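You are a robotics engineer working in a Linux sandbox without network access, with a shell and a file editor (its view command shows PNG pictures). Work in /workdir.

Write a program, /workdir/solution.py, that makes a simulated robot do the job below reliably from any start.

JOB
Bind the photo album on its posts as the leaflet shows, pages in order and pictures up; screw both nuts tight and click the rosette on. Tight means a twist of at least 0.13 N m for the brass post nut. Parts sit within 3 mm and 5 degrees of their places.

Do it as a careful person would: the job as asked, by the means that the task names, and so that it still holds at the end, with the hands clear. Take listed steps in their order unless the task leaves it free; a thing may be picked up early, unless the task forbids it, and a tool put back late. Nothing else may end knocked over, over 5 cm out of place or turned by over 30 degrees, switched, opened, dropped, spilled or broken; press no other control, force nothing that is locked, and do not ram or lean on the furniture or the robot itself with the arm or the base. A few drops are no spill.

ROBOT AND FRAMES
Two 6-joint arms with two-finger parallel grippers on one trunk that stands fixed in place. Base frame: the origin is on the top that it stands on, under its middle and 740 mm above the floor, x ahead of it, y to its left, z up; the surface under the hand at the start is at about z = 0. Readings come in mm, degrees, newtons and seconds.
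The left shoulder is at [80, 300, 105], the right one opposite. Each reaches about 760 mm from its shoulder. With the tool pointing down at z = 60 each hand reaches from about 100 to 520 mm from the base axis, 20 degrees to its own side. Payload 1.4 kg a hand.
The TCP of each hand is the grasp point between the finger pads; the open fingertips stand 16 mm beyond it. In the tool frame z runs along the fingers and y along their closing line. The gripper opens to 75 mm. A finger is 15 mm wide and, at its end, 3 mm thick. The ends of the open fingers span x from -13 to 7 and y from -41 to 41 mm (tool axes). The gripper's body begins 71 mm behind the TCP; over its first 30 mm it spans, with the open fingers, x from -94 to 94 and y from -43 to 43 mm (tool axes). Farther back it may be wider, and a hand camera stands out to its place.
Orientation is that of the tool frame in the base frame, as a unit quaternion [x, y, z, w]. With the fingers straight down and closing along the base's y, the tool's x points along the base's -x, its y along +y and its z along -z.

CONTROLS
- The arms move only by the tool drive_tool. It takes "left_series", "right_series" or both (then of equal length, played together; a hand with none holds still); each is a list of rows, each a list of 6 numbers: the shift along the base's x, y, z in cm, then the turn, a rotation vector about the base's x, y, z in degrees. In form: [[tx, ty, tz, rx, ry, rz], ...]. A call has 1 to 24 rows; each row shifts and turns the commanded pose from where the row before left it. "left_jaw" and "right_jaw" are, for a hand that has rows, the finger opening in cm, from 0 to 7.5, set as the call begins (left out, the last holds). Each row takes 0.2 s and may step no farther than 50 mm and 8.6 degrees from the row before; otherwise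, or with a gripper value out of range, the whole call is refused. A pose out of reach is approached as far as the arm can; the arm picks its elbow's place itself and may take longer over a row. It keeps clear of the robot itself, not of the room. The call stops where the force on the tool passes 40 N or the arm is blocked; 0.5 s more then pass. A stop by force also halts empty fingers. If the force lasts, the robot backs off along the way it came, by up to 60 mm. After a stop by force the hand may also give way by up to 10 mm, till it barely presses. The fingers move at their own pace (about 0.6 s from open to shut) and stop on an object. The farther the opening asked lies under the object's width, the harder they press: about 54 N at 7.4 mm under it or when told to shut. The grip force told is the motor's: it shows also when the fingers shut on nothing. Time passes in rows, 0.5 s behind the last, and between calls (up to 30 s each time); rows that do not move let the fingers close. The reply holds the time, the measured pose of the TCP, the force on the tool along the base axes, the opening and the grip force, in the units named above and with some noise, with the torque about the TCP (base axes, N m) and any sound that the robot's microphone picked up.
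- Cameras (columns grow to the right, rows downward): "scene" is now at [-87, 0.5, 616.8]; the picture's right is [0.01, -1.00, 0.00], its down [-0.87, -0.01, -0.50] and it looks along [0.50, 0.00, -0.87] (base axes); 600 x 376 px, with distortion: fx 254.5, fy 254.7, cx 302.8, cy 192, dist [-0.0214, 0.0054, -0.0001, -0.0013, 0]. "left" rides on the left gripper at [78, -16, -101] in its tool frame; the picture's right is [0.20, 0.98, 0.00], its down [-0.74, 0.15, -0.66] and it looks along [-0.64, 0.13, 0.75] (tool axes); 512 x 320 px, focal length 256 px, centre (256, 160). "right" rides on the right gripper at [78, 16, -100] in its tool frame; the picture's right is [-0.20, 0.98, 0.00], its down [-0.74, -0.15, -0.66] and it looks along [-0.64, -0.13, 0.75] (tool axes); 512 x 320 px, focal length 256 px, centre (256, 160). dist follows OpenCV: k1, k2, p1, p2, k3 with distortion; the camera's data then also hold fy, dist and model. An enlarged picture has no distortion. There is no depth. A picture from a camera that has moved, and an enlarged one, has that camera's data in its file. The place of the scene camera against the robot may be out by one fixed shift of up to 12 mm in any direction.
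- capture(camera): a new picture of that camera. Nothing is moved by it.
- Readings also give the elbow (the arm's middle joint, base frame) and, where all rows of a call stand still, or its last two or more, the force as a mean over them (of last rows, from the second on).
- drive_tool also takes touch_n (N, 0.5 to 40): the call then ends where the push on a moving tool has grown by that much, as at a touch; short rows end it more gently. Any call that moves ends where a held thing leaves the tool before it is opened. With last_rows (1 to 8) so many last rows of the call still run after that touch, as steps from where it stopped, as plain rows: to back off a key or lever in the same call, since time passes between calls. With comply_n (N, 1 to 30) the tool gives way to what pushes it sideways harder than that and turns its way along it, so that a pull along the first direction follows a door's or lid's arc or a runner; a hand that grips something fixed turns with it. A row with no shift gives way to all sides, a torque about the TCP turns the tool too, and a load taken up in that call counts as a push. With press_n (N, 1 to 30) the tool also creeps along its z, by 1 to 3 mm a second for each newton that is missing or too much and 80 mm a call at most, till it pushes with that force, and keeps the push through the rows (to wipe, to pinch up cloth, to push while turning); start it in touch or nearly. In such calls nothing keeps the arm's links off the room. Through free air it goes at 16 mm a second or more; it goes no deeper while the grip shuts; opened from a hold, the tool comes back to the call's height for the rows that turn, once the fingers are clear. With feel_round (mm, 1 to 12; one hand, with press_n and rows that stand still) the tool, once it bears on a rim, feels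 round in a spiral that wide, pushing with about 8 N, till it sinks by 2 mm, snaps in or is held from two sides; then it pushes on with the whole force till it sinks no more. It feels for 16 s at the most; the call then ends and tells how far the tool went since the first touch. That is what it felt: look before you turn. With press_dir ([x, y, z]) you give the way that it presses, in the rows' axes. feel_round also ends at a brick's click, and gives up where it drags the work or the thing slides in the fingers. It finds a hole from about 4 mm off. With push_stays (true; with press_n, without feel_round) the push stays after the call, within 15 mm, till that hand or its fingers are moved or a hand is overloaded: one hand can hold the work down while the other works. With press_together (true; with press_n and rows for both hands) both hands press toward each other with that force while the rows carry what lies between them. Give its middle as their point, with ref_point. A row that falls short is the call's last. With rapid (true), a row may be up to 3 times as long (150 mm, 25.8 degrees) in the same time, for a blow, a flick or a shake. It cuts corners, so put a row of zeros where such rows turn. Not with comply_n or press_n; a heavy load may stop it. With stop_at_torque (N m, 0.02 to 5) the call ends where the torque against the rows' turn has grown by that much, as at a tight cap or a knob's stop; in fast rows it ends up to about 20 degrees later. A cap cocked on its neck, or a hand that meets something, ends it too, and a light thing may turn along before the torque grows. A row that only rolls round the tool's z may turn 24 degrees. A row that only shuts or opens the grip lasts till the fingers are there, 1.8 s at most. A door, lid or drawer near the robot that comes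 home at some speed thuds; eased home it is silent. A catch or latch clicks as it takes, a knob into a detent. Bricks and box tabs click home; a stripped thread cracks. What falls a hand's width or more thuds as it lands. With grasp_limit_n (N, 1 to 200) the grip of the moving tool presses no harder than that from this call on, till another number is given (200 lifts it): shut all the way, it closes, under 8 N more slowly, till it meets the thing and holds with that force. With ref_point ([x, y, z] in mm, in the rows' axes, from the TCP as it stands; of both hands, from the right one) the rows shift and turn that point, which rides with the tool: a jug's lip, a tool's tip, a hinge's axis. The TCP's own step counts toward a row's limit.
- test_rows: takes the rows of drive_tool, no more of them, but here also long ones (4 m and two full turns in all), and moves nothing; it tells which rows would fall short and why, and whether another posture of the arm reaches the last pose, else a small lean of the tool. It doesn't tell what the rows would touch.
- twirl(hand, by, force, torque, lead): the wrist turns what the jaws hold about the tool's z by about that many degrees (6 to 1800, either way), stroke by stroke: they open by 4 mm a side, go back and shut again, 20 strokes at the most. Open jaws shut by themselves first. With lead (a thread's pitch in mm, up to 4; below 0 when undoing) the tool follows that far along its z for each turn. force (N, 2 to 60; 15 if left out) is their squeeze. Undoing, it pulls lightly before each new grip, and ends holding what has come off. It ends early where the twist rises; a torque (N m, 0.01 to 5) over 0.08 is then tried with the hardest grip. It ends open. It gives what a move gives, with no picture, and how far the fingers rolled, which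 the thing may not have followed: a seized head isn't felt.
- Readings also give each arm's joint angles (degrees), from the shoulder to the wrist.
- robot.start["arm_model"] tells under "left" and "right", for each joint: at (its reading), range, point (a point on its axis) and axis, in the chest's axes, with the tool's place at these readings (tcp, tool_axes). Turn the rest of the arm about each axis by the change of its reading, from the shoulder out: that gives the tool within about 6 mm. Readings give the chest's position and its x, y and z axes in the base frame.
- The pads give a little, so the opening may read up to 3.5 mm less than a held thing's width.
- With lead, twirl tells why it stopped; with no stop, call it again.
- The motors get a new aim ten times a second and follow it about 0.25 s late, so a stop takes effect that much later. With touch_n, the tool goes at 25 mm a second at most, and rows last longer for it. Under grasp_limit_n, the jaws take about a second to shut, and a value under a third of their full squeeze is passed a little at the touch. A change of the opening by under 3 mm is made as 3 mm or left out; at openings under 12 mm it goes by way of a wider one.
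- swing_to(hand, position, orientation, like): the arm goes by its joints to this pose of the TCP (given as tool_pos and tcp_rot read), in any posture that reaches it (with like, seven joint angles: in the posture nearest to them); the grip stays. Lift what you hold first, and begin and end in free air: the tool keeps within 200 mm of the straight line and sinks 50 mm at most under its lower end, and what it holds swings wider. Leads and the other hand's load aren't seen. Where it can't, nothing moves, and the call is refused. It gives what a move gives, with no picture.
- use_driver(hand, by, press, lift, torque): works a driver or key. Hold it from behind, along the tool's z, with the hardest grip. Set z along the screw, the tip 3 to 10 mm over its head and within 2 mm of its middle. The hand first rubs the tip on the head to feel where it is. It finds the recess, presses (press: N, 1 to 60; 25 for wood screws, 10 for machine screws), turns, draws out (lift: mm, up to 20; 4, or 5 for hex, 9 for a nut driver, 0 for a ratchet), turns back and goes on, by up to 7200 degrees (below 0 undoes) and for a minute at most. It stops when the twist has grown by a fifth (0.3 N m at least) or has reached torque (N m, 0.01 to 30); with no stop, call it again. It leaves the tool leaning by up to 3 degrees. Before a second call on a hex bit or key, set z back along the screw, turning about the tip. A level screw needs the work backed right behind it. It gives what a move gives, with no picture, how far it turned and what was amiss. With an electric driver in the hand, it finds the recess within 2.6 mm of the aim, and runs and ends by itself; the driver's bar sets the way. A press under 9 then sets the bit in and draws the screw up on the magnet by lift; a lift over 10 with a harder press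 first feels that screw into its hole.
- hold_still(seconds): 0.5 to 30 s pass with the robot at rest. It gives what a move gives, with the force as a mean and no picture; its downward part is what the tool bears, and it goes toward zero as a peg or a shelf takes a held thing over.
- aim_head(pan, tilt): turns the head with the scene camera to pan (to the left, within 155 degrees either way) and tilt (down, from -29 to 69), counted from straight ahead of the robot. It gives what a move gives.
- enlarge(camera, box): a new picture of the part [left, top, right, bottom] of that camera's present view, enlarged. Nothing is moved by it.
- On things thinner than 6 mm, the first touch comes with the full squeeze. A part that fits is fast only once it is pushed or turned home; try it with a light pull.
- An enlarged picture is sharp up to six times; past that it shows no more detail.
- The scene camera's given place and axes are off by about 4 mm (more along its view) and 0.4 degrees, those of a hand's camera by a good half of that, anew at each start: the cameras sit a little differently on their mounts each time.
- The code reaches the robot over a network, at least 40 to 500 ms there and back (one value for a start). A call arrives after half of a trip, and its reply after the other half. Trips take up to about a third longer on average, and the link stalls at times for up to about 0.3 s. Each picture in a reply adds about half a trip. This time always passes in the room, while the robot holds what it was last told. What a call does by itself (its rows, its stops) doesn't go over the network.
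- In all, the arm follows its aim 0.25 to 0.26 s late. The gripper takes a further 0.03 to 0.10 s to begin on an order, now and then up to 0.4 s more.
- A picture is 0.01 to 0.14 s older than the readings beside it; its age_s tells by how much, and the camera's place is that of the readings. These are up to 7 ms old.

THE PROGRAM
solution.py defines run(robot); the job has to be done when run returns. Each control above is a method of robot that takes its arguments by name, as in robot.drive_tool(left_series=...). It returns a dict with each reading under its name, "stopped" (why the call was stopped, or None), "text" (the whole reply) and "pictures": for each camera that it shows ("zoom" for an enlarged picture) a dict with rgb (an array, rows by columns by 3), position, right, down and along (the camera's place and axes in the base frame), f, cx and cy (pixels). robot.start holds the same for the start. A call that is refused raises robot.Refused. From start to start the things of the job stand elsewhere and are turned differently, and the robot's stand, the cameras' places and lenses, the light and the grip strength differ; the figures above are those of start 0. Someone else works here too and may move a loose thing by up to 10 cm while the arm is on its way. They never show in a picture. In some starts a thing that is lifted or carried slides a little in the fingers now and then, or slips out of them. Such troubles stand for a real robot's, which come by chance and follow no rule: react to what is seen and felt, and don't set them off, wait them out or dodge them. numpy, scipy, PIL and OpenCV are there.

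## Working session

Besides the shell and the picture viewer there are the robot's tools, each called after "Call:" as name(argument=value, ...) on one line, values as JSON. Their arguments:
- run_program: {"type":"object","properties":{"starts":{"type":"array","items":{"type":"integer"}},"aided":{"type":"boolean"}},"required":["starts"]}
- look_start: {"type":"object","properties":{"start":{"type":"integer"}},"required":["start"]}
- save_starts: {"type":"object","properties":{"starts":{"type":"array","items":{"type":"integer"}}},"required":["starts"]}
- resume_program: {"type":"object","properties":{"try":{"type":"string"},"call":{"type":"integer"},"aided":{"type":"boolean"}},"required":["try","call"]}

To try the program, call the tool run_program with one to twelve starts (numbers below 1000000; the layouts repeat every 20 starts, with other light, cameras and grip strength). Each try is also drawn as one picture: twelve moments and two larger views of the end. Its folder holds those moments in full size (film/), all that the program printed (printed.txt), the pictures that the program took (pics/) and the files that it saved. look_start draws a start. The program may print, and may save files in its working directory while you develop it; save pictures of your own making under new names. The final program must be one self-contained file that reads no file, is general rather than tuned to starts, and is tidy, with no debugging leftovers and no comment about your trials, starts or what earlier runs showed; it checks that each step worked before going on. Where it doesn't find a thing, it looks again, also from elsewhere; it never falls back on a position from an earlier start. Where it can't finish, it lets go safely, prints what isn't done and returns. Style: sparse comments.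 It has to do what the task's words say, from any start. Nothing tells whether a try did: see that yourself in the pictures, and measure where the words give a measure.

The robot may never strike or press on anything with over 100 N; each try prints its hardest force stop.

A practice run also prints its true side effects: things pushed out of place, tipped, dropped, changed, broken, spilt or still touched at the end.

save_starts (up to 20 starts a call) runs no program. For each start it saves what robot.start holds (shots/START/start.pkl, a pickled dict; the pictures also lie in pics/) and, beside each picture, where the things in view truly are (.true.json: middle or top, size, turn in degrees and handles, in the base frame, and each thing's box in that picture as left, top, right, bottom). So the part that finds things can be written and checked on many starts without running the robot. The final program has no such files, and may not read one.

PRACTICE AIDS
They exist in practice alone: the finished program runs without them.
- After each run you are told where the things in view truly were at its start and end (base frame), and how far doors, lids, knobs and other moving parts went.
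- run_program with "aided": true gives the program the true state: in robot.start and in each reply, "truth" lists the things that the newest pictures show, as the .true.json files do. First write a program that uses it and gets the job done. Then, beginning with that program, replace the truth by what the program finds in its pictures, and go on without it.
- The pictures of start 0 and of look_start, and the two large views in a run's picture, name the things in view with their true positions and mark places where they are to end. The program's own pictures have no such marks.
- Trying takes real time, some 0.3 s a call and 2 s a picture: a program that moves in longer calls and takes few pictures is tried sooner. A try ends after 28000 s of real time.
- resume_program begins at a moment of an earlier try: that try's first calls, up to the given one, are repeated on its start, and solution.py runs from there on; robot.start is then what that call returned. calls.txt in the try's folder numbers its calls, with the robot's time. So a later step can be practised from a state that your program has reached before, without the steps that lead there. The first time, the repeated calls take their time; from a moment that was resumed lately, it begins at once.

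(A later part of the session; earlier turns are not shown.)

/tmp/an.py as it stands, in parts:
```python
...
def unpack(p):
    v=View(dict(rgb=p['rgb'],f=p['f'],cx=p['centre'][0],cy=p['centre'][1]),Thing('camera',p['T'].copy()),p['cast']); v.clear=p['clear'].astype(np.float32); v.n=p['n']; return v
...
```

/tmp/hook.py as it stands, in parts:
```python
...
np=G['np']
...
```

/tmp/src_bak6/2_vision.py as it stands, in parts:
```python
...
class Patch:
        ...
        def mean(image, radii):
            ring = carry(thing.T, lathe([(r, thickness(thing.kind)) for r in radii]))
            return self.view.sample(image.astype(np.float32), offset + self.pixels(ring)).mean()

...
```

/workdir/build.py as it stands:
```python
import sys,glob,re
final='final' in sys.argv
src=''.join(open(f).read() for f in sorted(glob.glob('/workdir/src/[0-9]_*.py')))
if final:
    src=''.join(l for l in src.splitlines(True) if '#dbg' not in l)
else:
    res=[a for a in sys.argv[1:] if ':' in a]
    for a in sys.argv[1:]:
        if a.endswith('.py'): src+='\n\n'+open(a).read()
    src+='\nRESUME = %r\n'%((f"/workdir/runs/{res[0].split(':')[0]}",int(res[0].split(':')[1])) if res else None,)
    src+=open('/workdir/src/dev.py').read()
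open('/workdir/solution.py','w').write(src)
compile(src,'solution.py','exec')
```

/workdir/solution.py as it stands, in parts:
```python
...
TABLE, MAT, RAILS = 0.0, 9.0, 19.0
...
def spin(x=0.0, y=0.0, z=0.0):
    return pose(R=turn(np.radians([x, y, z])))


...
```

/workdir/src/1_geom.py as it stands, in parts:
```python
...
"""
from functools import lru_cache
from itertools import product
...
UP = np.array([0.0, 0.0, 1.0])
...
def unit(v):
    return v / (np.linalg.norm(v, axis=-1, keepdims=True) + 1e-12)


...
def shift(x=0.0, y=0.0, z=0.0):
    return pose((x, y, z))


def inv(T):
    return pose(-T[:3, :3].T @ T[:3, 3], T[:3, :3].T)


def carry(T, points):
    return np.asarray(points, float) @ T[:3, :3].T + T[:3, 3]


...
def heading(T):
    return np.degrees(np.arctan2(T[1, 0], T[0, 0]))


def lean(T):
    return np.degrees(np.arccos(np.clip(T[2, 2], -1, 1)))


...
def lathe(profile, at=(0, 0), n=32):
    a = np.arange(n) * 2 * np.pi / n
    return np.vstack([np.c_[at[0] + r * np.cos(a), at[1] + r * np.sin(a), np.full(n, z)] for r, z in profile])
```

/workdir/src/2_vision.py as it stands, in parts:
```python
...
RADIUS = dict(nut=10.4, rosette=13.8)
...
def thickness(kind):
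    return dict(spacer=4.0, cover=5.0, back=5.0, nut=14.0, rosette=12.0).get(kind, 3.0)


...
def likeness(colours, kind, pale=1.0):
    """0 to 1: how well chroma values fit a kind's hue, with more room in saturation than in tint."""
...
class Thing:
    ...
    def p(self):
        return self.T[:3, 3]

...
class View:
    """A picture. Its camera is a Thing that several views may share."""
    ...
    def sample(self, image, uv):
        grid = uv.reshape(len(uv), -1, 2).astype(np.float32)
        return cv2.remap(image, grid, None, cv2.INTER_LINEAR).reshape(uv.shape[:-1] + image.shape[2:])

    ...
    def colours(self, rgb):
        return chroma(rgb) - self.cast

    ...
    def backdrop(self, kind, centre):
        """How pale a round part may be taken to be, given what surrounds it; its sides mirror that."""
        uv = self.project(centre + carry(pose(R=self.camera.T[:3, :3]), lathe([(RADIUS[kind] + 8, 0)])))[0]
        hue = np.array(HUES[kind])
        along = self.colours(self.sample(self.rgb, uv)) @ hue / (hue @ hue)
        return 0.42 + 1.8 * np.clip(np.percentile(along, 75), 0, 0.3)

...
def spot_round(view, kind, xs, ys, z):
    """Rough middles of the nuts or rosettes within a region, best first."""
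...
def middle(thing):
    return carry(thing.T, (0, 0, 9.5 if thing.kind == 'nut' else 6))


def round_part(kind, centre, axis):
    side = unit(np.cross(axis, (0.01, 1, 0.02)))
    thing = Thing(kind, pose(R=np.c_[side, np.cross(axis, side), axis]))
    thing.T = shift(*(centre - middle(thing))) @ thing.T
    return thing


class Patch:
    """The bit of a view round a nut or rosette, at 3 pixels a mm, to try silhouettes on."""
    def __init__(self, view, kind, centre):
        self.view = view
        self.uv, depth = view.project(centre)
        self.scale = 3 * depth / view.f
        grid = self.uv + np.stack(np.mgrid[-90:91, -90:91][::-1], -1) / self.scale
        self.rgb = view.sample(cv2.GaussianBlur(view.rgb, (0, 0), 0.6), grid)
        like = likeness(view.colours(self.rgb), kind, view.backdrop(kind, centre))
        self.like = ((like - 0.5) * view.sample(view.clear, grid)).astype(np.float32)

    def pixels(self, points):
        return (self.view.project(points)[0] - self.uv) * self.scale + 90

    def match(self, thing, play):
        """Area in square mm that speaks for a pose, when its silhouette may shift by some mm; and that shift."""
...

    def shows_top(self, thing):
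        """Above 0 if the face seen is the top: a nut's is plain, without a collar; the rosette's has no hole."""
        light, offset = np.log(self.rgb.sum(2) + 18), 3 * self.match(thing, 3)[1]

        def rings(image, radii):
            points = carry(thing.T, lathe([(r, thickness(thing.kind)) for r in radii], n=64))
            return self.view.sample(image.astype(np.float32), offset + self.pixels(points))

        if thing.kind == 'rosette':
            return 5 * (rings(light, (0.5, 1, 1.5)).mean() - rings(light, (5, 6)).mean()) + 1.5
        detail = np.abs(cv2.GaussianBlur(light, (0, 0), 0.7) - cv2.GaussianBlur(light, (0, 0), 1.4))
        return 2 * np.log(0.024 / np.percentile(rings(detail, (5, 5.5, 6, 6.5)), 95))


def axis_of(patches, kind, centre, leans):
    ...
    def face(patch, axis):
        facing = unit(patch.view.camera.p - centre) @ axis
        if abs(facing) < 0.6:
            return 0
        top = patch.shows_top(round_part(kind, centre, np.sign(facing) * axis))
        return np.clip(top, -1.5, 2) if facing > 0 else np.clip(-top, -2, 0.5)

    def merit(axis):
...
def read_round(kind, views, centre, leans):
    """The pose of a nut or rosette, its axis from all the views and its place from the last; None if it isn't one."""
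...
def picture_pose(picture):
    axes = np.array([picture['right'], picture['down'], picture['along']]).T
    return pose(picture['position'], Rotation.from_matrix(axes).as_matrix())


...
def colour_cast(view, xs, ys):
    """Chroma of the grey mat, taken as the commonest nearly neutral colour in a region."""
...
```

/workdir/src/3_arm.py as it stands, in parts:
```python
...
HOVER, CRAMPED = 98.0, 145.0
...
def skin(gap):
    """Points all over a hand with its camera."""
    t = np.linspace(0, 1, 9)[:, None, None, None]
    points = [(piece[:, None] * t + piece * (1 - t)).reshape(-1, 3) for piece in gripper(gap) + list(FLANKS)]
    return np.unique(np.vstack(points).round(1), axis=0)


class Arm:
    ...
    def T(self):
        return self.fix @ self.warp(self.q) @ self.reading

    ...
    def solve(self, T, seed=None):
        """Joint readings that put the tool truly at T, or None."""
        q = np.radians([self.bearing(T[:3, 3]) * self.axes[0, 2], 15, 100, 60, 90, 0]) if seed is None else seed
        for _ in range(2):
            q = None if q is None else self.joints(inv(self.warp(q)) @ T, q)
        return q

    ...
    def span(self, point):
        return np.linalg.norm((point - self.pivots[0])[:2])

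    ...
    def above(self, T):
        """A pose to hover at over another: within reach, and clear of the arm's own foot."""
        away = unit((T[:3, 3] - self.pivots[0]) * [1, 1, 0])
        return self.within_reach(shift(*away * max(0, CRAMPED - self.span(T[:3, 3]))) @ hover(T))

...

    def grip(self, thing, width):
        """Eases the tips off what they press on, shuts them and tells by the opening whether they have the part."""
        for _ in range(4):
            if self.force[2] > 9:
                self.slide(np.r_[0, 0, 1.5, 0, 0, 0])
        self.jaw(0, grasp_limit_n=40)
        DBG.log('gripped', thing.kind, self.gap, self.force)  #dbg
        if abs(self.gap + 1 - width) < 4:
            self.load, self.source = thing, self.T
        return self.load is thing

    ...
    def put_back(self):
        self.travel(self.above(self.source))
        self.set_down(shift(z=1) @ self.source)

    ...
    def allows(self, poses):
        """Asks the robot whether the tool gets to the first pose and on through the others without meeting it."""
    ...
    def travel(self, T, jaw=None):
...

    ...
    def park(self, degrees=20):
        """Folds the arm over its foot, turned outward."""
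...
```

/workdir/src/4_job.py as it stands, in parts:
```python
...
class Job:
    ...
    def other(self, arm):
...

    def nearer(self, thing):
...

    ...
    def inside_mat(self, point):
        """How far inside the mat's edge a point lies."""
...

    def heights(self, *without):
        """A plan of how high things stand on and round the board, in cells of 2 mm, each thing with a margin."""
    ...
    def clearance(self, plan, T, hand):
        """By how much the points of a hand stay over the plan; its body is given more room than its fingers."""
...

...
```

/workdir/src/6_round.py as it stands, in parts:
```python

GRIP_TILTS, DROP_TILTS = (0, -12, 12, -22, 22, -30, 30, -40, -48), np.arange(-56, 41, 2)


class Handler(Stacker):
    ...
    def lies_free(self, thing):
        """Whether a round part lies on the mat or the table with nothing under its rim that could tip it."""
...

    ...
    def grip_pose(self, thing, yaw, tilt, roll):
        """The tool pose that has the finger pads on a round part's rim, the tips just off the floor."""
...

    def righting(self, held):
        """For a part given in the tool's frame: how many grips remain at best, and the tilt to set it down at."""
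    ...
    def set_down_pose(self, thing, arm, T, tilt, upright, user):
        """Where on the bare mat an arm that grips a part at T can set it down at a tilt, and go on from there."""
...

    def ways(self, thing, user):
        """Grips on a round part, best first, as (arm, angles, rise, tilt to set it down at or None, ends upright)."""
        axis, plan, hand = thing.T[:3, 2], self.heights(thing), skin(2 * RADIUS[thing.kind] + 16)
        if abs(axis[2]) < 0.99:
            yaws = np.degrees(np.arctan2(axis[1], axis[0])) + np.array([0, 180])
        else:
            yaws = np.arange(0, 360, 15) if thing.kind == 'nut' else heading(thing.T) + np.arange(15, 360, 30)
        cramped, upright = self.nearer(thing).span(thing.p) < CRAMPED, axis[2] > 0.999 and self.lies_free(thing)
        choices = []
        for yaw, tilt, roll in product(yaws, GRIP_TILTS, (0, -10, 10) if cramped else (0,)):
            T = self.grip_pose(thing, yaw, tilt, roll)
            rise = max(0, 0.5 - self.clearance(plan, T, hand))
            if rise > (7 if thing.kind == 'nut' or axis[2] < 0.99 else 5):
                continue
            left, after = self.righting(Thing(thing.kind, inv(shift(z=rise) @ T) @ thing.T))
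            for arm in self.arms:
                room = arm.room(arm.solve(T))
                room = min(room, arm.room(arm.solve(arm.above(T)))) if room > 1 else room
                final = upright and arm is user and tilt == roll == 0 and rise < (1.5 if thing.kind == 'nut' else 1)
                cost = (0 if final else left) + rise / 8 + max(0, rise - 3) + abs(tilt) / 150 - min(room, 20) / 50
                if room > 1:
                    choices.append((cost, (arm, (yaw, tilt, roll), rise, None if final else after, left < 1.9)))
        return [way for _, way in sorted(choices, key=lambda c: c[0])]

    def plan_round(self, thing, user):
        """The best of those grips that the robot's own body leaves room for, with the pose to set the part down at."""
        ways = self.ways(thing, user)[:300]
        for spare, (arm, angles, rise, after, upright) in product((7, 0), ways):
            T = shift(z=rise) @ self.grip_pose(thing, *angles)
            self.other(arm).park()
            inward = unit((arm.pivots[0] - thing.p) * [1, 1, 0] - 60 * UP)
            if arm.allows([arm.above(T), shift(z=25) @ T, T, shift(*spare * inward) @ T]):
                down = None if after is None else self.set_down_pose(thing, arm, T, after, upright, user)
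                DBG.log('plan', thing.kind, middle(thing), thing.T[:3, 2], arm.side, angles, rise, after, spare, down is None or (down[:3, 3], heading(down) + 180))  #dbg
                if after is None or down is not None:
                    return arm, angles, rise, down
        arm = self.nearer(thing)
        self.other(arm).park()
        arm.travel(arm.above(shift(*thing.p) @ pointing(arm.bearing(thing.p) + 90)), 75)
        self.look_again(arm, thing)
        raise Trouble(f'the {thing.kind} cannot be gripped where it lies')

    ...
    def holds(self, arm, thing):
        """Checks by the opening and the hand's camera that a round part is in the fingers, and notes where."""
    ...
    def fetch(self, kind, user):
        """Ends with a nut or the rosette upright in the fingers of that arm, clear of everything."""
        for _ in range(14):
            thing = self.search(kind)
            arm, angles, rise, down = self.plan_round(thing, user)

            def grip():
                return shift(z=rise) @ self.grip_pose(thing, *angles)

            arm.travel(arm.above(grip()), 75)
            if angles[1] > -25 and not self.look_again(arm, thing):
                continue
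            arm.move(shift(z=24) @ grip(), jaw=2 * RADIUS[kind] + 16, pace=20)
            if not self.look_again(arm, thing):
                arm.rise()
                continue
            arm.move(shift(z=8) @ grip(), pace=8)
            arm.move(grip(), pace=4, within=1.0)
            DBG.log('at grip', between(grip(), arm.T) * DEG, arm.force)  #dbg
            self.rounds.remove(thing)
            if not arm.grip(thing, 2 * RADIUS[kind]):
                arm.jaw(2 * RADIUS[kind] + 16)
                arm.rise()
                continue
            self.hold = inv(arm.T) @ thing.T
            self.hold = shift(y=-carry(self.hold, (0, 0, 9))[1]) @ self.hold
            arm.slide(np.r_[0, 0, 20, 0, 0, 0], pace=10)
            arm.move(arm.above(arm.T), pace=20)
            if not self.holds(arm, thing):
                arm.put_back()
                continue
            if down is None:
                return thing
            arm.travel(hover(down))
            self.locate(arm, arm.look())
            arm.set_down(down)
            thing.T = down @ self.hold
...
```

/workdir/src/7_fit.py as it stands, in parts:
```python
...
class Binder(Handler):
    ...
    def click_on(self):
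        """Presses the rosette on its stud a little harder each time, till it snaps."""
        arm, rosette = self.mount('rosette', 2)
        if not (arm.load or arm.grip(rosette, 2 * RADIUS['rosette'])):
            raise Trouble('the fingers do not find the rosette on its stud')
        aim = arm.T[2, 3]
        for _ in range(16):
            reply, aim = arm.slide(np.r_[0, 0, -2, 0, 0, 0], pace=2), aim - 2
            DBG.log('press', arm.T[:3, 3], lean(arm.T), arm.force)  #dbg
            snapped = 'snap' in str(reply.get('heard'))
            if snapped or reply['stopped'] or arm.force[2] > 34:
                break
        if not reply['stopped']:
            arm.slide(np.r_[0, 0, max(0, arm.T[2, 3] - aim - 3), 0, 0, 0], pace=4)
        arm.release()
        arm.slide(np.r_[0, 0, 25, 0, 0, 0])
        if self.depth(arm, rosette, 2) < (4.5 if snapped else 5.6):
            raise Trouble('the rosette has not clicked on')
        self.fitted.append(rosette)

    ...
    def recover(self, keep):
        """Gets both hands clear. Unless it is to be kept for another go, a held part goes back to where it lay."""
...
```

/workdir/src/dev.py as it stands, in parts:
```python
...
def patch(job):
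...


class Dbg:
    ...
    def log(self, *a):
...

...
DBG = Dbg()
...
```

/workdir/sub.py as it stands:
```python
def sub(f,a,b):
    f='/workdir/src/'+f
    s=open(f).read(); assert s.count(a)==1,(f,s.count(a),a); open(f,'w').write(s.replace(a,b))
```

```bash
cd /workdir; python3 - <<'E'
from sub import sub
sub('7_fit.py',"(4.5 if snapped else 5.6)","(4.5 if snapped else 6.1)")
E
python3 build.py; cat an.py; cat /tmp/hook.py; ls /tmp/hk | tr '\n' ' '; cat > /tmp/r154.py <<'E'
from an import *
import json
def load(n,run='057_start154'):
    j=json.load(open(f'/workdir/runs/{run}/pics/{n}_zoom.json')); j['rgb']=cv2.imread(f'/workdir/runs/{run}/pics/{n}_zoom.png')[...,::-1]
    v=View(j,Thing('camera',picture_pose(j)),np.zeros(2)); v.cast=colour_cast(v,(240,330),(20,120)); return v
vs=[]
for n in (820,835,837):
    v=load(n); sp=spot_round(v,'nut',(260,320),(40,110),18.); print(n,sp)
    t=read_round('nut',[v],sp[0],(48,90))
E
python3 /tmp/r154.py
```

```text
import pickle,numpy as np,sys
G={'__name__':'s'};exec(open('/workdir/solution.py').read(),G)
globals().update({k:G[k] for k in 'Arm nudge between pose inv'.split()})
rec=pickle.load(open(f'/workdir/runs/{sys.argv[1]}/rec.pkl','rb'))
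class R: start=rec[0]
arms={s:Arm(R,s) for s in('left','right')}
lo,hi=int(sys.argv[2]),int(sys.argv[3])
cmd={s:a.reading.copy() for s,a in arms.items()}
np.set_printoptions(precision=2,suppress=True,linewidth=200,formatter={'float':lambda v:f'{v:5.2f}'})
for n,(name,kw,r) in enumerate(rec[1:],1):
    if name!='drive_tool' or 'refused' in r: continue
    for s,a in arms.items():
        rows=kw.get(s+'_series')
        q0,T0=a.q.copy(),a.reading.copy()
        a.take(r)
        if rows:
            rows=np.array(rows)
            c0=cmd[s]
            for row in rows: cmd[s]=nudge(cmd[s],np.r_[row[:3]*10,np.radians(row[3:])])
            if lo<=n<=hi:
                qa,qb=a.solve(c0,q0),a.solve(cmd[s],a.q)
                print(n,s[0],len(rows),'cmd',rows.sum(0)[:3]*10,'got',between(T0,a.reading)[:3],'dq',np.degrees(qb-qa),'got',np.degrees(a.q-q0),'off',np.degrees(qb-a.q))
"""hook.py RUN : replays from the state before the first nut with the run's own code, and stores anchor inputs and round patches"""
import sys,pickle,os,re,copy,io,contextlib
run=sys.argv[1];d=f'/workdir/runs/{run}'
G={'__name__':'sol'};exec(compile(open(d+'/solution.py').read(),'solution.py','exec'),G)
old=pickle.load(open(d+'/rec.pkl','rb'))
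log=open(d+'/log.txt').read()
first=re.search(r'plan nut',log)
if not first: sys.exit()
n=int(re.findall(r'SAVED (\d+)',log[:first.start()])[-1])
G['RESUME']=(d,n)
G['DBG'].draw='/tmp/none'; G['Dbg'].fit=lambda *a:None
np=G['np']
def pack(v): return dict(rgb=v.rgb.astype('u1'),f=v.f,centre=v.centre,T=v.camera.T.copy(),cast=np.array(v.cast),clear=v.clear>0.5,n=getattr(v,'n',0))
A=[];Rn=[]
Fit=G['Fit']
class F2(Fit):
    def __init__(s,views,things,free,*a):
        name=sys._getframe(1).f_code.co_name
        if name=='anchor':
            fr=sys._getframe(1).f_locals; arm=fr['arm']; job=fr['self']
            A.append(dict(view=pack(views[0]),things=[(t.kind,t.T.copy()) for t in things],held=(arm.load.kind,arm.T@job.hold) if arm.load else None))
        super().__init__(views,things,free,*a)
G['Fit']=F2
rr=G['read_round']
def r2(kind,views,centre,leans):
    t=rr(kind,views,centre,leans)
    if t is not None: Rn.append(dict(kind=kind,view=pack(views[-1]),T=t.T.copy(),nviews=len(views),scene=views[-1].camera.p[2]>500))
    return t
G['read_round']=r2
class R:
    class Refused(Exception):pass
    def __getattr__(s,n): raise SystemExit('end of record')
import signal
def _to(*a): raise SystemExit("time")
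signal.signal(signal.SIGALRM,_to); signal.alarm(280)
try:
    with contextlib.redirect_stdout(io.StringIO()): G['_run'](G['Recorder'](R(),old,len(old)-1))
except (SystemExit,TimeoutError) as e: print(run,e)
os.makedirs('/tmp/hk',exist_ok=True); pickle.dump((A,Rn),open(f'/tmp/hk/{run}.pkl','wb')); print(run,len(A),len(Rn))
041_start40.pkl 041_start42.pkl 041_start45.pkl 041_start46.pkl 041_start47.pkl 041_start49.pkl 041_start52.pkl 041_start54.pkl 041_start57.pkl 042_start60.pkl 042_start63.pkl 042_start68.pkl 042_start70.pkl 042_start71.pkl 042_start72.pkl 042_start73.pkl 042_start75.pkl 042_start76.pkl 042_start78.pkl 042_start79.pkl 052_start80.pkl 052_start81.pkl 052_start82.pkl 052_start84.pkl 052_start85.pkl 052_start87.pkl 052_start89.pkl 052_start90.pkl 052_start94.pkl 052_start97.pkl 052_start98.pkl 053_start100.pkl 053_start103.pkl 053_start106.pkl 053_start108.pkl 053_start109.pkl 053_start111.pkl 053_start112.pkl 053_start113.pkl 053_start114.pkl 053_start115.pkl 053_start116.pkl 053_start119.pkl 820 [array([292.,  76.,  18.])]
[0 0s 0r]    axis [ 0.04 -0.74  0.67] [172.33 177.99 172.37]
[0 0s 0r]    axis [ 0.08 -0.74  0.67] [171.27 177.5  171.22]
[0 0s 0r]    round nut [291.58  75.81  19.17] [-0. -0. -1.] (35, 0.54) 173.02
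835 [array([283.,  54.,  18.])]
[0 0s 1r]    axis [-0.15  0.73  0.67] [167.39 174.73 167.67]
[0 0s 1r]    axis [-0.12  0.73  0.67] [166.73 172.89 166.03]
[0 0s 1r]    round nut [282.76  54.36  20.23] [-0. -0. -1.] (45, 0.58) 168.66
837 [array([281.,  55.,  18.])]
[0 0s 1r]    axis [-0.12  0.73  0.67] [169.68 175.67 169.33]
[0 0s 1r]    axis [-0.12  0.73  0.67] [167.65 173.33 166.72]
[0 0s 1r]    round nut [280.81  55.94  19.88] [-0. -0. -1.] (42, 0.58) 169.11
```

```bash
cd /workdir; cat /tmp/an.py; cp /workdir/solution.py /tmp/sol_old.py; for r in 134 120 131 137 138 124 132 130; do echo 056_start$r; done | OMP_NUM_THREADS=1 xargs -P2 -n1 python3 /tmp/hook.py 2>&1 | tail -12
```

```text
import pickle,glob,numpy as np,sys
G={'__name__':'sol'};exec(compile(open('/workdir/solution.py').read(),'solution.py','exec'),G); globals().update({k:v for k,v in G.items() if k[0]!='_'})
def unpack(p):
    v=View(dict(rgb=p['rgb'],f=p['f'],cx=p['centre'][0],cy=p['centre'][1]),Thing('camera',p['T'].copy()),p['cast']); v.clear=p['clear'].astype(np.float32); v.n=p['n']; return v
if __name__=='__main__':
  for f in sorted(glob.glob('/tmp/hk/*.pkl')):
    A,_=pickle.load(open(f,'rb')); out=[]
    for a in A:
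        res=[]
        for mask,reach in ((0,(5,2,1,1)),(1,(5,2,1,1)),(1,(2,1,1))):
            v=unpack(a['view']); things=[Thing(k,T) for k,T in a['things']]
            if mask and a['held']: v.hide(Thing(*a['held']).points(),6)
            fit=Fit([v],things,{v.camera:spread((3,3,2),0.3)},reach)
            res.append((fit.count()[0],round(fit.count()[1],2),round(float((v.camera.p-a['view']['T'][:3,3])@v.camera.T[:3,2]),1)))
        out.append((a['view']['n'],res))
    bad=[o for o in out if np.ptp([r[2] for r in o[1]])>1.2]
    print(f[8:-4],len(out),'min share',min(max(r[1] for r in o[1]) for o in out),'sd range',np.std([[r[2] for r in o[1]] for o in out],0).round(2))
    for o in bad[:7]: print('    ',o)
056_start120 24 14
056_start134 28 14
056_start131 29 8
056_start137 26 11
056_start124 26 10
056_start138 22 24
056_start130 29 12
056_start132 36 8
```

```bash
cd /workdir; cat > /tmp/pit.py <<'E'
from an import *
import io,contextlib
from multiprocessing import Pool
def pit(p,thing):
    light=np.log(p.rgb.sum(2)+18); off=3*p.match(thing,3)[1]
    facing=unit(p.view.camera.p-middle(thing))@thing.T[:3,2]
    z=14 if facing>0 else 0
    ring=lambda radii:p.view.sample(light.astype(np.float32),off+p.pixels(carry(thing.T,lathe([(r,z) for r in radii],n=16))))
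    return facing, np.median(ring((4,5)))-ring((0.5,1.3)).mean()
def work(f):
    cv2.setNumThreads(1)
    run=f[8:-4]; _,Rn=pickle.load(open(f,'rb')); out=[]
    for r in Rn:
        if r['kind']!='nut': continue
        t=Thing('nut',r['T']); p=Patch(unpack(r['view']),'nut',middle(t))
        out.append((run,r['view']['n'],r['scene'],lean(t.T),*pit(p,t),p.rgb[45:136,45:136]))
    return out
if __name__=='__main__':
    res=sum(Pool(2).map(work,sorted(glob.glob('/tmp/hk/*.pkl')),1),[]); pickle.dump(res,open('/tmp/pit.pkl','wb'))
    a=np.array([r[2:6] for r in res],float)
    for sc in (0,1):
        for lo,hi in ((-1,-0.85),(-0.85,-0.6),(-0.6,-0.3),(-0.3,0.3),(0.3,0.6),(0.6,0.85),(0.85,1)):
            m=(a[:,0]==sc)&(a[:,2]>=lo)&(a[:,2]<=hi)
            if m.sum(): print(sc,lo,hi,m.sum(),np.percentile(a[m,3],[0,5,25,50,75,100]).round(2))
    low=[r for r in res if abs(r[4])>0.6 and r[5]<0.2]; print(len(low)); ims=[]
    for r in low[:96]:
        im=np.clip(r[6][...,::-1]*1.3,0,255).astype('u1').copy(); cv2.putText(im,f'{r[3]:.0f} {r[5]:.1f}',(1,10),0,0.35,(255,255,255),1); ims.append(im)
    ims+=[ims[0]*0]*(-len(ims)%16); cv2.imwrite('/tmp/m.png',np.vstack([np.hstack(ims[k:k+16]) for k in range(0,len(ims),16)]))
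E
cd /tmp && python3 /tmp/pit.py
```

```text
0 -1 -0.85 48 [0.1  0.24 0.45 0.5  0.7  2.45]
0 -0.85 -0.6 1 [0.02 0.02 0.02 0.02 0.02 0.02]
0 -0.6 -0.3 9 [-0.02 -0.01  0.    0.02  0.85  1.44]
0 -0.3 0.3 12 [-0.73 -0.62 -0.31 -0.2  -0.13  0.24]
0 0.3 0.6 13 [0.32 0.56 0.75 0.93 1.17 1.28]
0 0.6 0.85 9 [0.61 0.63 0.66 0.71 1.14 1.44]
0 0.85 1 300 [-0.28  0.32  0.64  0.76  1.1   3.03]
1 -1 -0.85 5 [-0.01  0.24  1.26  1.28  1.32  1.4 ]
1 -0.6 -0.3 6 [0.46 0.47 0.52 0.57 0.58 0.87]
1 -0.3 0.3 3 [0.24 0.24 0.26 0.29 0.3  0.3 ]
1 0.3 0.6 5 [0.33 0.37 0.54 0.74 0.94 0.96]
1 0.6 0.85 15 [1.24 1.27 1.34 1.39 1.44 1.73]
1 0.85 1 17 [0.55 1.13 1.34 1.39 1.43 1.5 ]
16
```

View /tmp/m.png

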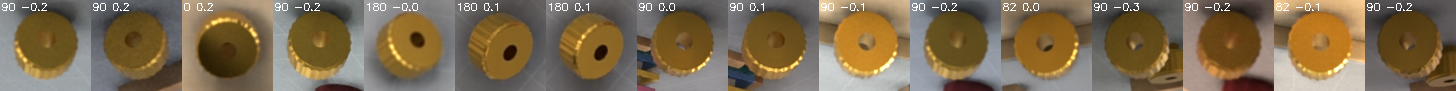

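```bash
cd /workdir; python3 - <<'E'
from sub import sub
V='2_vision.py'
sub(V,'''    def shows_top(self, thing):
        """Above 0 if the face seen is the top: a nut's is plain, without a collar; the rosette's has no hole."""
        light, offset = np.log(self.rgb.sum(2) + 18), 3 * self.match(thing, 3)[1]

        def rings(image, radii):
            points = carry(thing.T, lathe([(r, thickness(thing.kind)) for r in radii], n=64))
            return self.view.sample(image.astype(np.float32), offset + self.pixels(points))

        if thing.kind == 'rosette':
            return 5 * (rings(light, (0.5, 1, 1.5)).mean() - rings(light, (5, 6)).mean()) + 1.5
        detail = np.abs(cv2.GaussianBlur(light, (0, 0), 0.7) - cv2.GaussianBlur(light, (0, 0), 1.4))
        return 2 * np.log(0.024 / np.percentile(rings(detail, (5, 5.5, 6, 6.5)), 95))
''','''    def rings(self, image, thing, z, *radii):
        """For each set of radii, the image's values on those circles round a part's axis."""
        offset = 3 * self.match(thing, 3)[1]
        circles = [carry(thing.T, lathe([(r, z) for r in group], n=64)) for group in radii]
        return [self.view.sample(image, offset + self.pixels(points)) for points in circles]

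    def shows_top(self, thing):
        """Above 0 if the face seen is the top: a nut's is plain, without a collar; the rosette's has no hole."""
        if thing.kind == 'rosette':
            inner, outer = self.rings(self.light, thing, thickness('rosette'), (0.5, 1, 1.5), (5, 6))
            return 5 * (inner.mean() - outer.mean()) + 1.5
        return 2 * np.log(0.024 / np.percentile(self.rings(self.detail, thing, thickness('nut'), (5, 5.5, 6, 6.5)), 95))

    def shows_bore(self, nut, z):
        """How much darker it is where the bore should open than round it."""
        inner, outer = self.rings(self.light, nut, z, (0.5, 1.3), (4, 5))
        return np.median(outer) - inner.mean()
''')
sub(V,'''        self.rgb = view.sample(cv2.GaussianBlur(view.rgb, (0, 0), 0.6), grid)
        like = likeness(view.colours(self.rgb), kind, view.backdrop(kind, centre))
''','''        self.rgb = view.sample(cv2.GaussianBlur(view.rgb, (0, 0), 0.6), grid)
        self.light = np.log(self.rgb.sum(2) + 18)
        self.detail = np.abs(cv2.GaussianBlur(self.light, (0, 0), 0.7) - cv2.GaussianBlur(self.light, (0, 0), 1.4))
        like = likeness(view.colours(self.rgb), kind, view.backdrop(kind, centre))
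''')
sub(V,'''        if abs(facing) < 0.6:
            return 0
        top = patch.shows_top(round_part(kind, centre, np.sign(facing) * axis))
        return np.clip(top, -1.5, 2) if facing > 0 else np.clip(-top, -2, 0.5)
''','''        score = 0
        if abs(facing) > 0.6:
            top = patch.shows_top(round_part(kind, centre, np.sign(facing) * axis))
            score += np.clip(top, -1.5, 2) if facing > 0 else np.clip(-top, -2, 0.5)
        if abs(facing) > 0.4 and kind == 'nut':
            bore = patch.shows_bore(round_part(kind, centre, axis), thickness(kind) * (facing > 0))
            score += np.clip(7 * bore - 2, -2, 2)
        return score
''')
E
python3 build.py; cd /tmp; python3 /tmp/r154.py; time python3 /tmp/cmp.py
```

```text
820 [array([292.,  76.,  18.])]
[0 0s 0r]    axis [ 0.04 -0.74  0.67] [166.81 172.39 178.37]
[0 0s 1r]    axis [ 0.04 -0.74  0.67] [165.66 171.46 177.71]
[0 0s 1r]    round nut [291.8   75.61  20.21] [ 0.04 -0.74  0.67] (44, 0.53) 171.94
835 [array([283.,  54.,  18.])]
[0 0s 1r]    axis [ 0.23 -0.71  0.67] [162.87 173.9  169.94]
[0 0s 1r]    axis [ 0.23 -0.71  0.67] [162.03 173.96 169.12]
[0 0s 1r]    round nut [282.76  54.36  20.23] [-0. -0. -1.] (45, 0.58) 168.66
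837 [array([281.,  55.,  18.])]
[0 0s 1r]    axis [ 0.3  -0.68  0.67] [164.68 174.58 169.94]
[0 0s 2r]    axis [ 0.19 -0.72  0.67] [163.02 172.23 169.4 ]
[0 0s 2r]    round nut [280.81  55.94  19.88] [-0. -0. -1.] (42, 0.58) 169.11
866 8
0 89 737 nut views 1  run [ 0.  0. -1.] old [-0. -0. -1.] new [ 0.1 -0.7  0.7]
1 89 737 nut views 2  run [ 0.  0. -1.] old [-0. -0. -1.] new [ 0.1 -0.7  0.7]
2 89 739 nut views 1  run [ 0. -0. -1.] old [-0. -0. -1.] new [ 0.2 -0.7  0.7]
3 89 739 nut views 3  run [ 0. -0. -1.] old [-0. -0. -1.] new [ 0.1 -0.7  0.7]
4 89 780 nut views 1  run [ 0.3  1.  -0. ] old [-0.9 -0.4  0. ] new [-1.   0.1  0. ]
5 90 906 nut views 2  run [ 0.1 -0.7 -0.7] old [-0.1  0.7  0.7] new [0. 0. 1.]
6 97 617 nut views 1  run [-1. -0. -0.] old [-0.5 -0.5  0.7] new [0.5 0.5 0.7]
7 20 760 nut views 1 any run [-1.   0.   0.1] old [-0.5  0.1 -0.8] new [-1.   0.   0.1]
real	4m47.766s
user	9m6.129s
sys	0m1.126s
```

View /tmp/m.png

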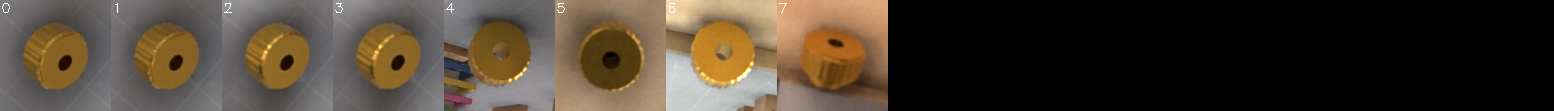

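```bash
cd /workdir; python3 - <<'E'
from sub import sub
R,A='6_round.py','3_arm.py'
sub(A,'''    def grip(self, thing, width):
''','''    def grip(self, thing, *widths):
''')
sub(A,'''        if abs(self.gap + 1 - width) < 4:
            self.load''','''        if min(widths) - 4 < self.gap + 1 < max(widths) + 4:
            self.load''')
sub(R,'''        """Grips on a round part, best first, as (arm, angles, rise, tilt to set it down at or None, ends upright)."""
''','''        """Grips on a round part, best first, as (arm, angles, rise, tilt to set it down at or None, ends upright).
        Those that are not across the rim come last; they only serve to get it away from what it lies against."""
''')
sub(R,'''            yaws = np.degrees(np.arctan2(axis[1], axis[0])) + np.array([0, 180])
''','''            yaws = np.degrees(np.arctan2(axis[1], axis[0])) + np.arange(0, 360, 30)
''')
sub(R,'''            rise = max(0, 0.5 - self.clearance(plan, T, hand))
            if rise > (7 if thing.kind == 'nut' or axis[2] < 0.99 else 5):
                continue
            left, after = self.righting(Thing(thing.kind, inv(shift(z=rise) @ T) @ thing.T))
''','''            rise, skew = max(0, 0.5 - self.clearance(plan, T, hand)), abs(T[:3, 1] @ axis)
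            if rise > (10 if skew > SKEW else 7 if thing.kind == 'nut' or axis[2] < 0.99 else 5):
                continue
            left, after = self.righting(Thing(thing.kind, inv(shift(z=rise) @ T) @ thing.T))
            if skew > SKEW:
                left, after = 10 + 8 * min(skew, 1 - skew), tilt
''')
sub(R,'''None if final else after, left < 1.9)))''','''None if final else after, not 1.9 < left < 10)))''')
sub(R,'''GRIP_TILTS, DROP_TILTS = (0, -12, 12, -22, 22, -30, 30, -40, -48), np.arange(-56, 41, 2)
''','''GRIP_TILTS, DROP_TILTS = (0, -12, 12, -22, 22, -30, 30, -40, -48), np.arange(-56, 41, 2)
SKEW = 0.25
''')
E
grep -n "upright" src/6_round.py
```

```text
8:    """Finds the nuts and the rosette, and regrips them on the mat till they sit upright in the fingers."""
114:    def set_down_pose(self, thing, arm, T, tilt, upright, user):
125:                for t in (tilt,) if upright else (tilt, -40, 30):
139:        """Grips on a round part, best first, as (arm, angles, rise, tilt to set it down at or None, ends upright).
146:        cramped, upright = self.nearer(thing).span(thing.p) < CRAMPED, axis[2] > 0.999 and self.lies_free(thing)
159:                final = upright and arm is user and tilt == roll == 0 and rise < (1.5 if thing.kind == 'nut' else 1)
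168:        for spare, (arm, angles, rise, after, upright) in product((7, 0), ways):
173:                down = None if after is None else self.set_down_pose(thing, arm, T, after, upright, user)
211:        """Ends with a nut or the rosette upright in the fingers of that arm, clear of everything."""
```

```bash
cd /workdir; cp /tmp/src_bak9/6_round.py src/6_round.py; python3 - <<'E'
from sub import sub
R='6_round.py'
s=open('src/6_round.py').read()
a=s.index('    def ways(self'); b=s.index('        arm = self.nearer(thing)\n        self.other(arm).park()\n        arm.travel(arm.above(shift(*thing.p)')
new='''    def ways(self, thing, user):
        """Grips on a round part, best first. Those not across its rim only serve to get it away from something."""
        axis, plan, hand = thing.T[:3, 2], self.heights(thing), skin(2 * RADIUS[thing.kind] + 16)
        if abs(axis[2]) < 0.99:
            yaws = [(np.degrees(np.arctan2(axis[1], axis[0])) + a, a % 180) for a in range(0, 360, 30)]
        elif thing.kind == 'nut':
            yaws = [(a, 0) for a in range(0, 360, 15)]
        else:
            yaws = [(heading(thing.T) + a, 0) for a in range(15, 360, 30)]
        cramped, upright = self.nearer(thing).span(thing.p) < CRAMPED, axis[2] > 0.999 and self.lies_free(thing)
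        choices = []
        for (yaw, skew), tilt, roll in product(yaws, GRIP_TILTS, (0, -10, 10) if cramped else (0,)):
            T = self.grip_pose(thing, yaw, tilt, roll)
            rise = max(0, 0.5 - self.clearance(plan, T, hand))
            if rise > (10 if skew else 7 if thing.kind == 'nut' or axis[2] < 0.99 else 5):
                continue
            if skew:
                left, after = 14 + 3 * (skew != 90), tilt
            else:
                left, after = self.righting(Thing(thing.kind, inv(shift(z=rise) @ T) @ thing.T))
            for arm in self.arms:
                room = arm.room(arm.solve(T))
                room = min(room, arm.room(arm.solve(arm.above(T)))) if room > 1 else room
                final = upright and arm is user and tilt == roll == 0 and rise < (1.5 if thing.kind == 'nut' else 1)
                cost = (0 if final else left) + rise / 8 + max(0, rise - 3) + abs(tilt) / 150 - min(room, 20) / 50
                if room > 1:
                    choices.append(Way(cost, arm, (yaw, tilt, roll), rise, skew, None if final else after, left < 1.9))
        return sorted(choices, key=lambda way: way.cost)[:300]

    def plan_round(self, thing, user):
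        """The best of those grips that the robot's own body leaves room for, with the pose to set the part down at."""
        ways = self.ways(thing, user)
        for skewed, spare, way in product((False, True), (7, 0), ways):
            if bool(way.skew) != skewed:
                continue
            arm, T = way.arm, shift(z=way.rise) @ self.grip_pose(thing, *way.angles)
            self.other(arm).park()
            inward = unit((arm.pivots[0] - thing.p) * [1, 1, 0] - 60 * UP)
            if arm.allows([arm.above(T), shift(z=25) @ T, T, shift(*spare * inward) @ T]):
                down = None if way.after is None else self.set_down_pose(thing, arm, T, way.after, way.rights, user)
                DBG.log('plan', thing.kind, middle(thing), thing.T[:3, 2], arm.side, way[2:], spare, down is None or (down[:3, 3], heading(down) + 180))  #dbg
                if way.after is None or down is not None:
                    return way, down
'''
s=s[:a]+new+s[b:]
open('src/6_round.py','w').write(s)
sub(R,'''np.arange(-56, 41, 2)
''','''np.arange(-56, 41, 2)
Way = namedtuple('Way', 'cost arm angles rise skew after rights')
''')
sub('1_geom.py','from functools import lru_cache','from collections import namedtuple\nfrom functools import lru_cache')
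sub(R,'''            arm, angles, rise, down = self.plan_round(thing, user)

            def grip():
                return shift(z=rise) @ self.grip_pose(thing, *angles)

            arm.travel(arm.above(grip()), 75)
            if angles[1] > -25''','''            way, down = self.plan_round(thing, user)
            arm = way.arm

            def grip():
                return shift(z=way.rise) @ self.grip_pose(thing, *way.angles)

            arm.travel(arm.above(grip()), 75)
            if way.angles[1] > -25''')
sub(R,'''            if not arm.grip(thing, 2 * RADIUS[kind]):''','''            if not arm.grip(thing, 2 * RADIUS[kind], thickness(kind) if way.skew else 2 * RADIUS[kind]):''')
sub(R,'''            if not self.holds(arm, thing):''','''            if not way.skew and not self.holds(arm, thing):''')
E
grep -n "SAVED\|plan " runs/056_start120/log.txt | tail -22 | cut -c1-190
```

```text
194:[195 263s 311r] SAVED 195
233:[240 324s 402r] SAVED 240
273:[291 389s 485r] SAVED 291
319:[350 463s 582r] SAVED 350
356:[396 517s 631r] SAVED 396
396:[451 590s 727r] SAVED 451
429:[493 646s 813r] SAVED 493
462:[537 705s 909r] SAVED 537
523:[623 818s 1322r] SAVED 623
524:[625 829s 1333r] plan nut [148.91 144.17   9.5 ] [-0.  0.  1.] left (np.int64(300), 0, 0) 0 None 7 True
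534:[638 849s 1347r] SAVED 638
592:[749 1055s 1807r] SAVED 749
593:[756 1060s 1812r] plan nut [190.87 245.47  10.2 ] [-1.   -0.05 -0.  ] left (3.0, 0, 0) 2.4 0 7 (array([266.23, 139.88,  32.1 ]), 240.0)
609:[781 1109s 1855r] plan nut [262.44 138.9   19.21] [ 0.54  0.84 -0.  ] left (237.0, -40, 0) 0 34 7 (array([265.67, 193.98,  29.98]), 90.0)
622:[806 1154s 1903r] plan nut [266.35 191.74  18.5 ] [-0.  0.  1.] left (np.int64(15), 0, 0) 0 None 7 True
632:[816 1176s 1921r] SAVED 816
650:[823 1192s 1931r] SAVED 823
654:[829 1192s 1938r] plan nut [327.83 259.27  18.5 ] [-0.  0.  1.] left (np.int64(90), 0, 0) 0 None 7 True
664:[840 1217s 1962r] SAVED 840
722:[949 1424s 2333r] SAVED 949
723:[951 1430s 2338r] plan rosette [244.2   67.33  15.  ] [-0. -0.  1.] left (56.43, 0, 0) 0 None 7 True
733:[963 1447s 2357r] SAVED 963
```

```bash
cd /workdir; python3 build.py; cat > /tmp/w.py <<'E'
import sys,pickle,time
G={'__name__':'sol'};exec(compile(open('/workdir/solution.py').read(),'solution.py','exec'),G); globals().update({k:v for k,v in G.items() if k[0]!='_'})
def state(run,n):
    u=pickle.Unpickler(open(f'/workdir/runs/{run}/state{n}.pkl','rb')); u.persistent_load=lambda k: None if k=='robot' else G[k]; return u.load()
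if __name__=='__main__':
  job=state('056_start120',749); job.rounds=[]
  print(np.degrees(job.arms[0].limits))
  for kind in ('nut','rosette'):
    r=RADIUS[kind]
    for x,y,az,ln in [(-34-r,y,az,ln) for y in (-70,0,55) for az,ln in ((90,90),(60,90),(45,90),(90,48))]+[(34+r,y,90,90) for y in (-60,0,60)]+[(0,s*(81+r),az,90) for s in (-1,1) for az in (0,30)]:
        if kind=='rosette' and ln==48: continue
        t=round_part(kind,carry(job.board,(x,y,MAT+r)),(spin(z=az)@spin(y=ln))[:3,2]); t0=time.time()
        w=job.ways(t,job.arms[0])
        print(kind,round(x),round(y),az,ln,len(w),[(round(v.cost,1),v.arm.side[0],np.round(v.angles).tolist(),round(float(v.rise),1),v.skew) for v in w[:2]],round(time.time()-t0,1))
E
python3 /tmp/w.py | sed 's/np.float64//g' | cut -c1-170
```

```text
[[-148.  173.]
 [ -88.  118.]
 [   2.  175.]
 [ -88.   88.]
 [   2.  178.]
 [-118.  118.]]
nut -44 -70 90 90 21 [((15.1), 'l', [360.0, -48.0, 0.0], 3.7, 90), ((15.1), 'r', [360.0, -48.0, 0.0], 3.7, 90)] 0.3
nut -44 -70 60 90 21 [((18.1), 'l', [360.0, -48.0, 0.0], 3.7, 120), ((18.1), 'r', [360.0, -48.0, 0.0], 3.7, 120)] 0.3
nut -44 -70 45 90 18 [((18.1), 'l', [375.0, -48.0, 0.0], 3.7, 150), ((18.1), 'r', [375.0, -48.0, 0.0], 3.7, 150)] 0.3
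nut -44 -70 90 48 21 [((15.1), 'l', [360.0, -48.0, 0.0], 3.7, 90), ((15.1), 'r', [360.0, -48.0, 0.0], 3.7, 90)] 0.3
nut -44 0 90 90 9 [((15.1), 'l', [360.0, -48.0, 0.0], 3.7, 90), ((15.1), 'r', [360.0, -48.0, 0.0], 3.7, 90)] 0.2
nut -44 0 60 90 9 [((18.1), 'l', [360.0, -48.0, 0.0], 3.7, 120), ((18.1), 'r', [360.0, -48.0, 0.0], 3.7, 120)] 0.2
nut -44 0 45 90 9 [((20.9), 'r', [165.0, 12.0, 0.0], 6.3, 120), ((21.0), 'l', [195.0, 12.0, 0.0], 6.3, 150)] 0.2
nut -44 0 90 48 9 [((15.1), 'l', [360.0, -48.0, 0.0], 3.7, 90), ((15.1), 'r', [360.0, -48.0, 0.0], 3.7, 90)] 0.2
nut -44 55 90 90 9 [((15.1), 'l', [360.0, -48.0, 0.0], 3.7, 90), ((15.1), 'r', [360.0, -48.0, 0.0], 3.7, 90)] 0.2
nut -44 55 60 90 9 [((18.1), 'l', [360.0, -48.0, 0.0], 3.7, 120), ((18.1), 'r', [360.0, -48.0, 0.0], 3.7, 120)] 0.2
nut -44 55 45 90 10 [((21.1), 'r', [165.0, 12.0, 0.0], 6.3, 120), ((21.3), 'r', [165.0, 0.0, 0.0], 6.6, 120)] 0.2
nut -44 55 90 48 9 [((15.1), 'l', [360.0, -48.0, 0.0], 3.7, 90), ((15.1), 'r', [360.0, -48.0, 0.0], 3.7, 90)] 0.2
nut 44 -60 90 90 1 [((18.4), 'l', [360.0, 0.0, 0.0], 6.6, 90)] 0.1
nut 44 0 90 90 2 [((17.5), 'l', [360.0, -12.0, 0.0], 6.1, 90), ((18.4), 'l', [360.0, 0.0, 0.0], 6.6, 90)] 0.1
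nut 44 60 90 90 3 [((16.5), 'l', [360.0, 12.0, 0.0], 4.9, 90), ((17.5), 'l', [360.0, -12.0, 0.0], 6.1, 90)] 0.2
nut 0 -91 0 90 5 [((14.3), 'r', [90.0, -48.0, 0.0], 2.7, 90), ((14.5), 'r', [90.0, -40.0, 0.0], 3.3, 90)] 0.1
nut 0 -91 30 90 5 [((17.3), 'r', [90.0, -48.0, 0.0], 2.7, 60), ((17.5), 'r', [90.0, -40.0, 0.0], 3.3, 60)] 0.1
nut 0 91 0 90 7 [((14.3), 'l', [270.0, -48.0, 0.0], 2.7, 90), ((14.5), 'l', [270.0, -40.0, 0.0], 3.3, 90)] 0.2
nut 0 91 30 90 7 [((17.3), 'l', [270.0, -48.0, 0.0], 2.7, 60), ((17.5), 'l', [270.0, -40.0, 0.0], 3.3, 60)] 0.2
rosette -48 -70 90 90 27 [(13.8, 'l', [360.0, -30.0, 0.0], 0.0, 90), (13.8, 'r', [360.0, -30.0, 0.0], 0.0, 90)] 0.5
rosette -48 -70 60 90 27 [(16.8, 'l', [360.0, -30.0, 0.0], 0.0, 120), (16.8, 'r', [360.0, -30.0, 0.0], 0.0, 120)] 0.5
rosette -48 -70 45 90 32 [((2.3), 'l', [225.0, 12.0, 0.0], 2.9, 0), ((2.4), 'l', [225.0, 0.0, 0.0], 3.2, 0)] 0.6
rosette -48 0 90 90 11 [(13.8, 'l', [360.0, -30.0, 0.0], 0.0, 90), (13.8, 'r', [360.0, -30.0, 0.0], 0.0, 90)] 0.2
rosette -48 0 60 90 11 [(16.8, 'l', [360.0, -30.0, 0.0], 0.0, 120), (16.8, 'r', [360.0, -30.0, 0.0], 0.0, 120)] 0.2
rosette -48 0 45 90 16 [((17.1), 'r', [165.0, 22.0, 0.0], 2.1, 120), ((17.2), 'r', [165.0, 30.0, 0.0], 2.4, 120)] 0.3
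rosette -48 55 90 90 11 [(13.8, 'l', [360.0, -30.0, 0.0], 0.0, 90), (13.9, 'l', [360.0, -40.0, 0.0], 0.0, 90)] 0.2
rosette -48 55 60 90 11 [(16.8, 'l', [360.0, -30.0, 0.0], 0.0, 120), (16.9, 'l', [360.0, -40.0, 0.0], 0.0, 120)] 0.2
rosette -48 55 45 90 14 [((17.3), 'r', [165.0, 12.0, 0.0], 2.3, 120), ((17.3), 'r', [165.0, 22.0, 0.0], 2.1, 120)] 0.3
rosette 48 -60 90 90 7 [((13.8), 'l', [360.0, -12.0, 0.0], 0.0, 90), ((13.9), 'l', [360.0, 0.0, 0.0], 0.0, 90)] 0.3
rosette 48 0 90 90 4 [((13.7), 'l', [360.0, -12.0, 0.0], 0.0, 90), ((13.9), 'l', [360.0, 0.0, 0.0], 0.0, 90)] 0.2
rosette 48 60 90 90 4 [(13.7, 'l', [360.0, -12.0, 0.0], 0.0, 90), ((13.9), 'l', [360.0, 0.0, 0.0], 0.0, 90)] 0.2
rosette 0 -95 0 90 7 [(13.8, 'r', [90.0, -30.0, 0.0], 0.0, 90), ((13.8), 'l', [270.0, -12.0, 0.0], 0.0, 90)] 0.2
rosette 0 -95 30 90 7 [(16.8, 'r', [90.0, -30.0, 0.0], 0.0, 60), ((16.8), 'l', [270.0, -12.0, 0.0], 0.0, 60)] 0.2
rosette 0 95 0 90 9 [(13.7, 'l', [90.0, 12.0, 0.0], 0.0, 90), ((13.7), 'l', [90.0, 0.0, 0.0], 0.0, 90)] 0.2
rosette 0 95 30 90 9 [(16.7, 'l', [90.0, 12.0, 0.0], 0.0, 60), ((16.7), 'l', [90.0, 0.0, 0.0], 0.0, 60)] 0.2
```

```bash
cd /workdir; cat > /tmp/scen.py <<'E'
PLACES = [(-47, -65, 90), (0, 94, 0), (47, 30, 90), (-47, 50, 65)]
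def run(robot):
    job = DBG.load(robot)
    plan = job.plan_round
    state = dict(free=True)
    def hooked(thing, user):
        on_edge = abs(thing.T[2, 2]) < 0.2
        if PLACES and on_edge and state['free'] and job.inside_mat(middle(thing)) > 15:
            x, y, az = PLACES[0]
            goal = round_part(thing.kind, carry(job.board, (x, y, MAT + RADIUS[thing.kind])), (spin(z=90 * round(az / 90)) @ spin(y=90))[:3, 2])
            others, job.rounds = job.rounds, [t for t in job.rounds if t is not thing]
            there = [w for w in job.ways(goal, user) if w.skew == 90]
            job.rounds = others
            ways, job.ways = job.ways, None
            del job.ways
            for w in there:
                base = np.degrees(np.arctan2(thing.T[1, 2], thing.T[0, 2]))
                for yaw in (base + 90, base - 90):
                    way = w._replace(angles=(yaw,) + w.angles[1:])
                    T = shift(z=w.rise) @ job.grip_pose(thing, *way.angles)
                    down = shift(z=w.rise) @ job.grip_pose(goal, *w.angles)
                    down = shift(*middle(goal)) @ spin(z=az - 90 * round(az / 90)) @ shift(*-middle(goal)) @ down
                    job.other(w.arm).park()
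                    if job.clearance(job.heights(thing), T, skin(37)) > 0 and w.arm.room(w.arm.solve(T)) > 2 and w.arm.allows([w.arm.above(T), T]):
                        DBG.log('PLACING', PLACES.pop(0), way[2:])
                        state['free'] = False
                        return way, down
            DBG.log('cannot place', PLACES[0])
        way, down = plan(thing, user)
        state['free'] = True
        return way, down
    job.plan_round = hooked
    for _ in range(3):
        try:
            job.fetch('nut', job.arms[0])
            break
        except Trouble as t:
            print('Trouble', t); job.recover(False)
    job.arms[0].put_back(); job.arms[0].park()
E
python3 build.py /tmp/scen.py 056_start120:749
```

```text
(no output)
```

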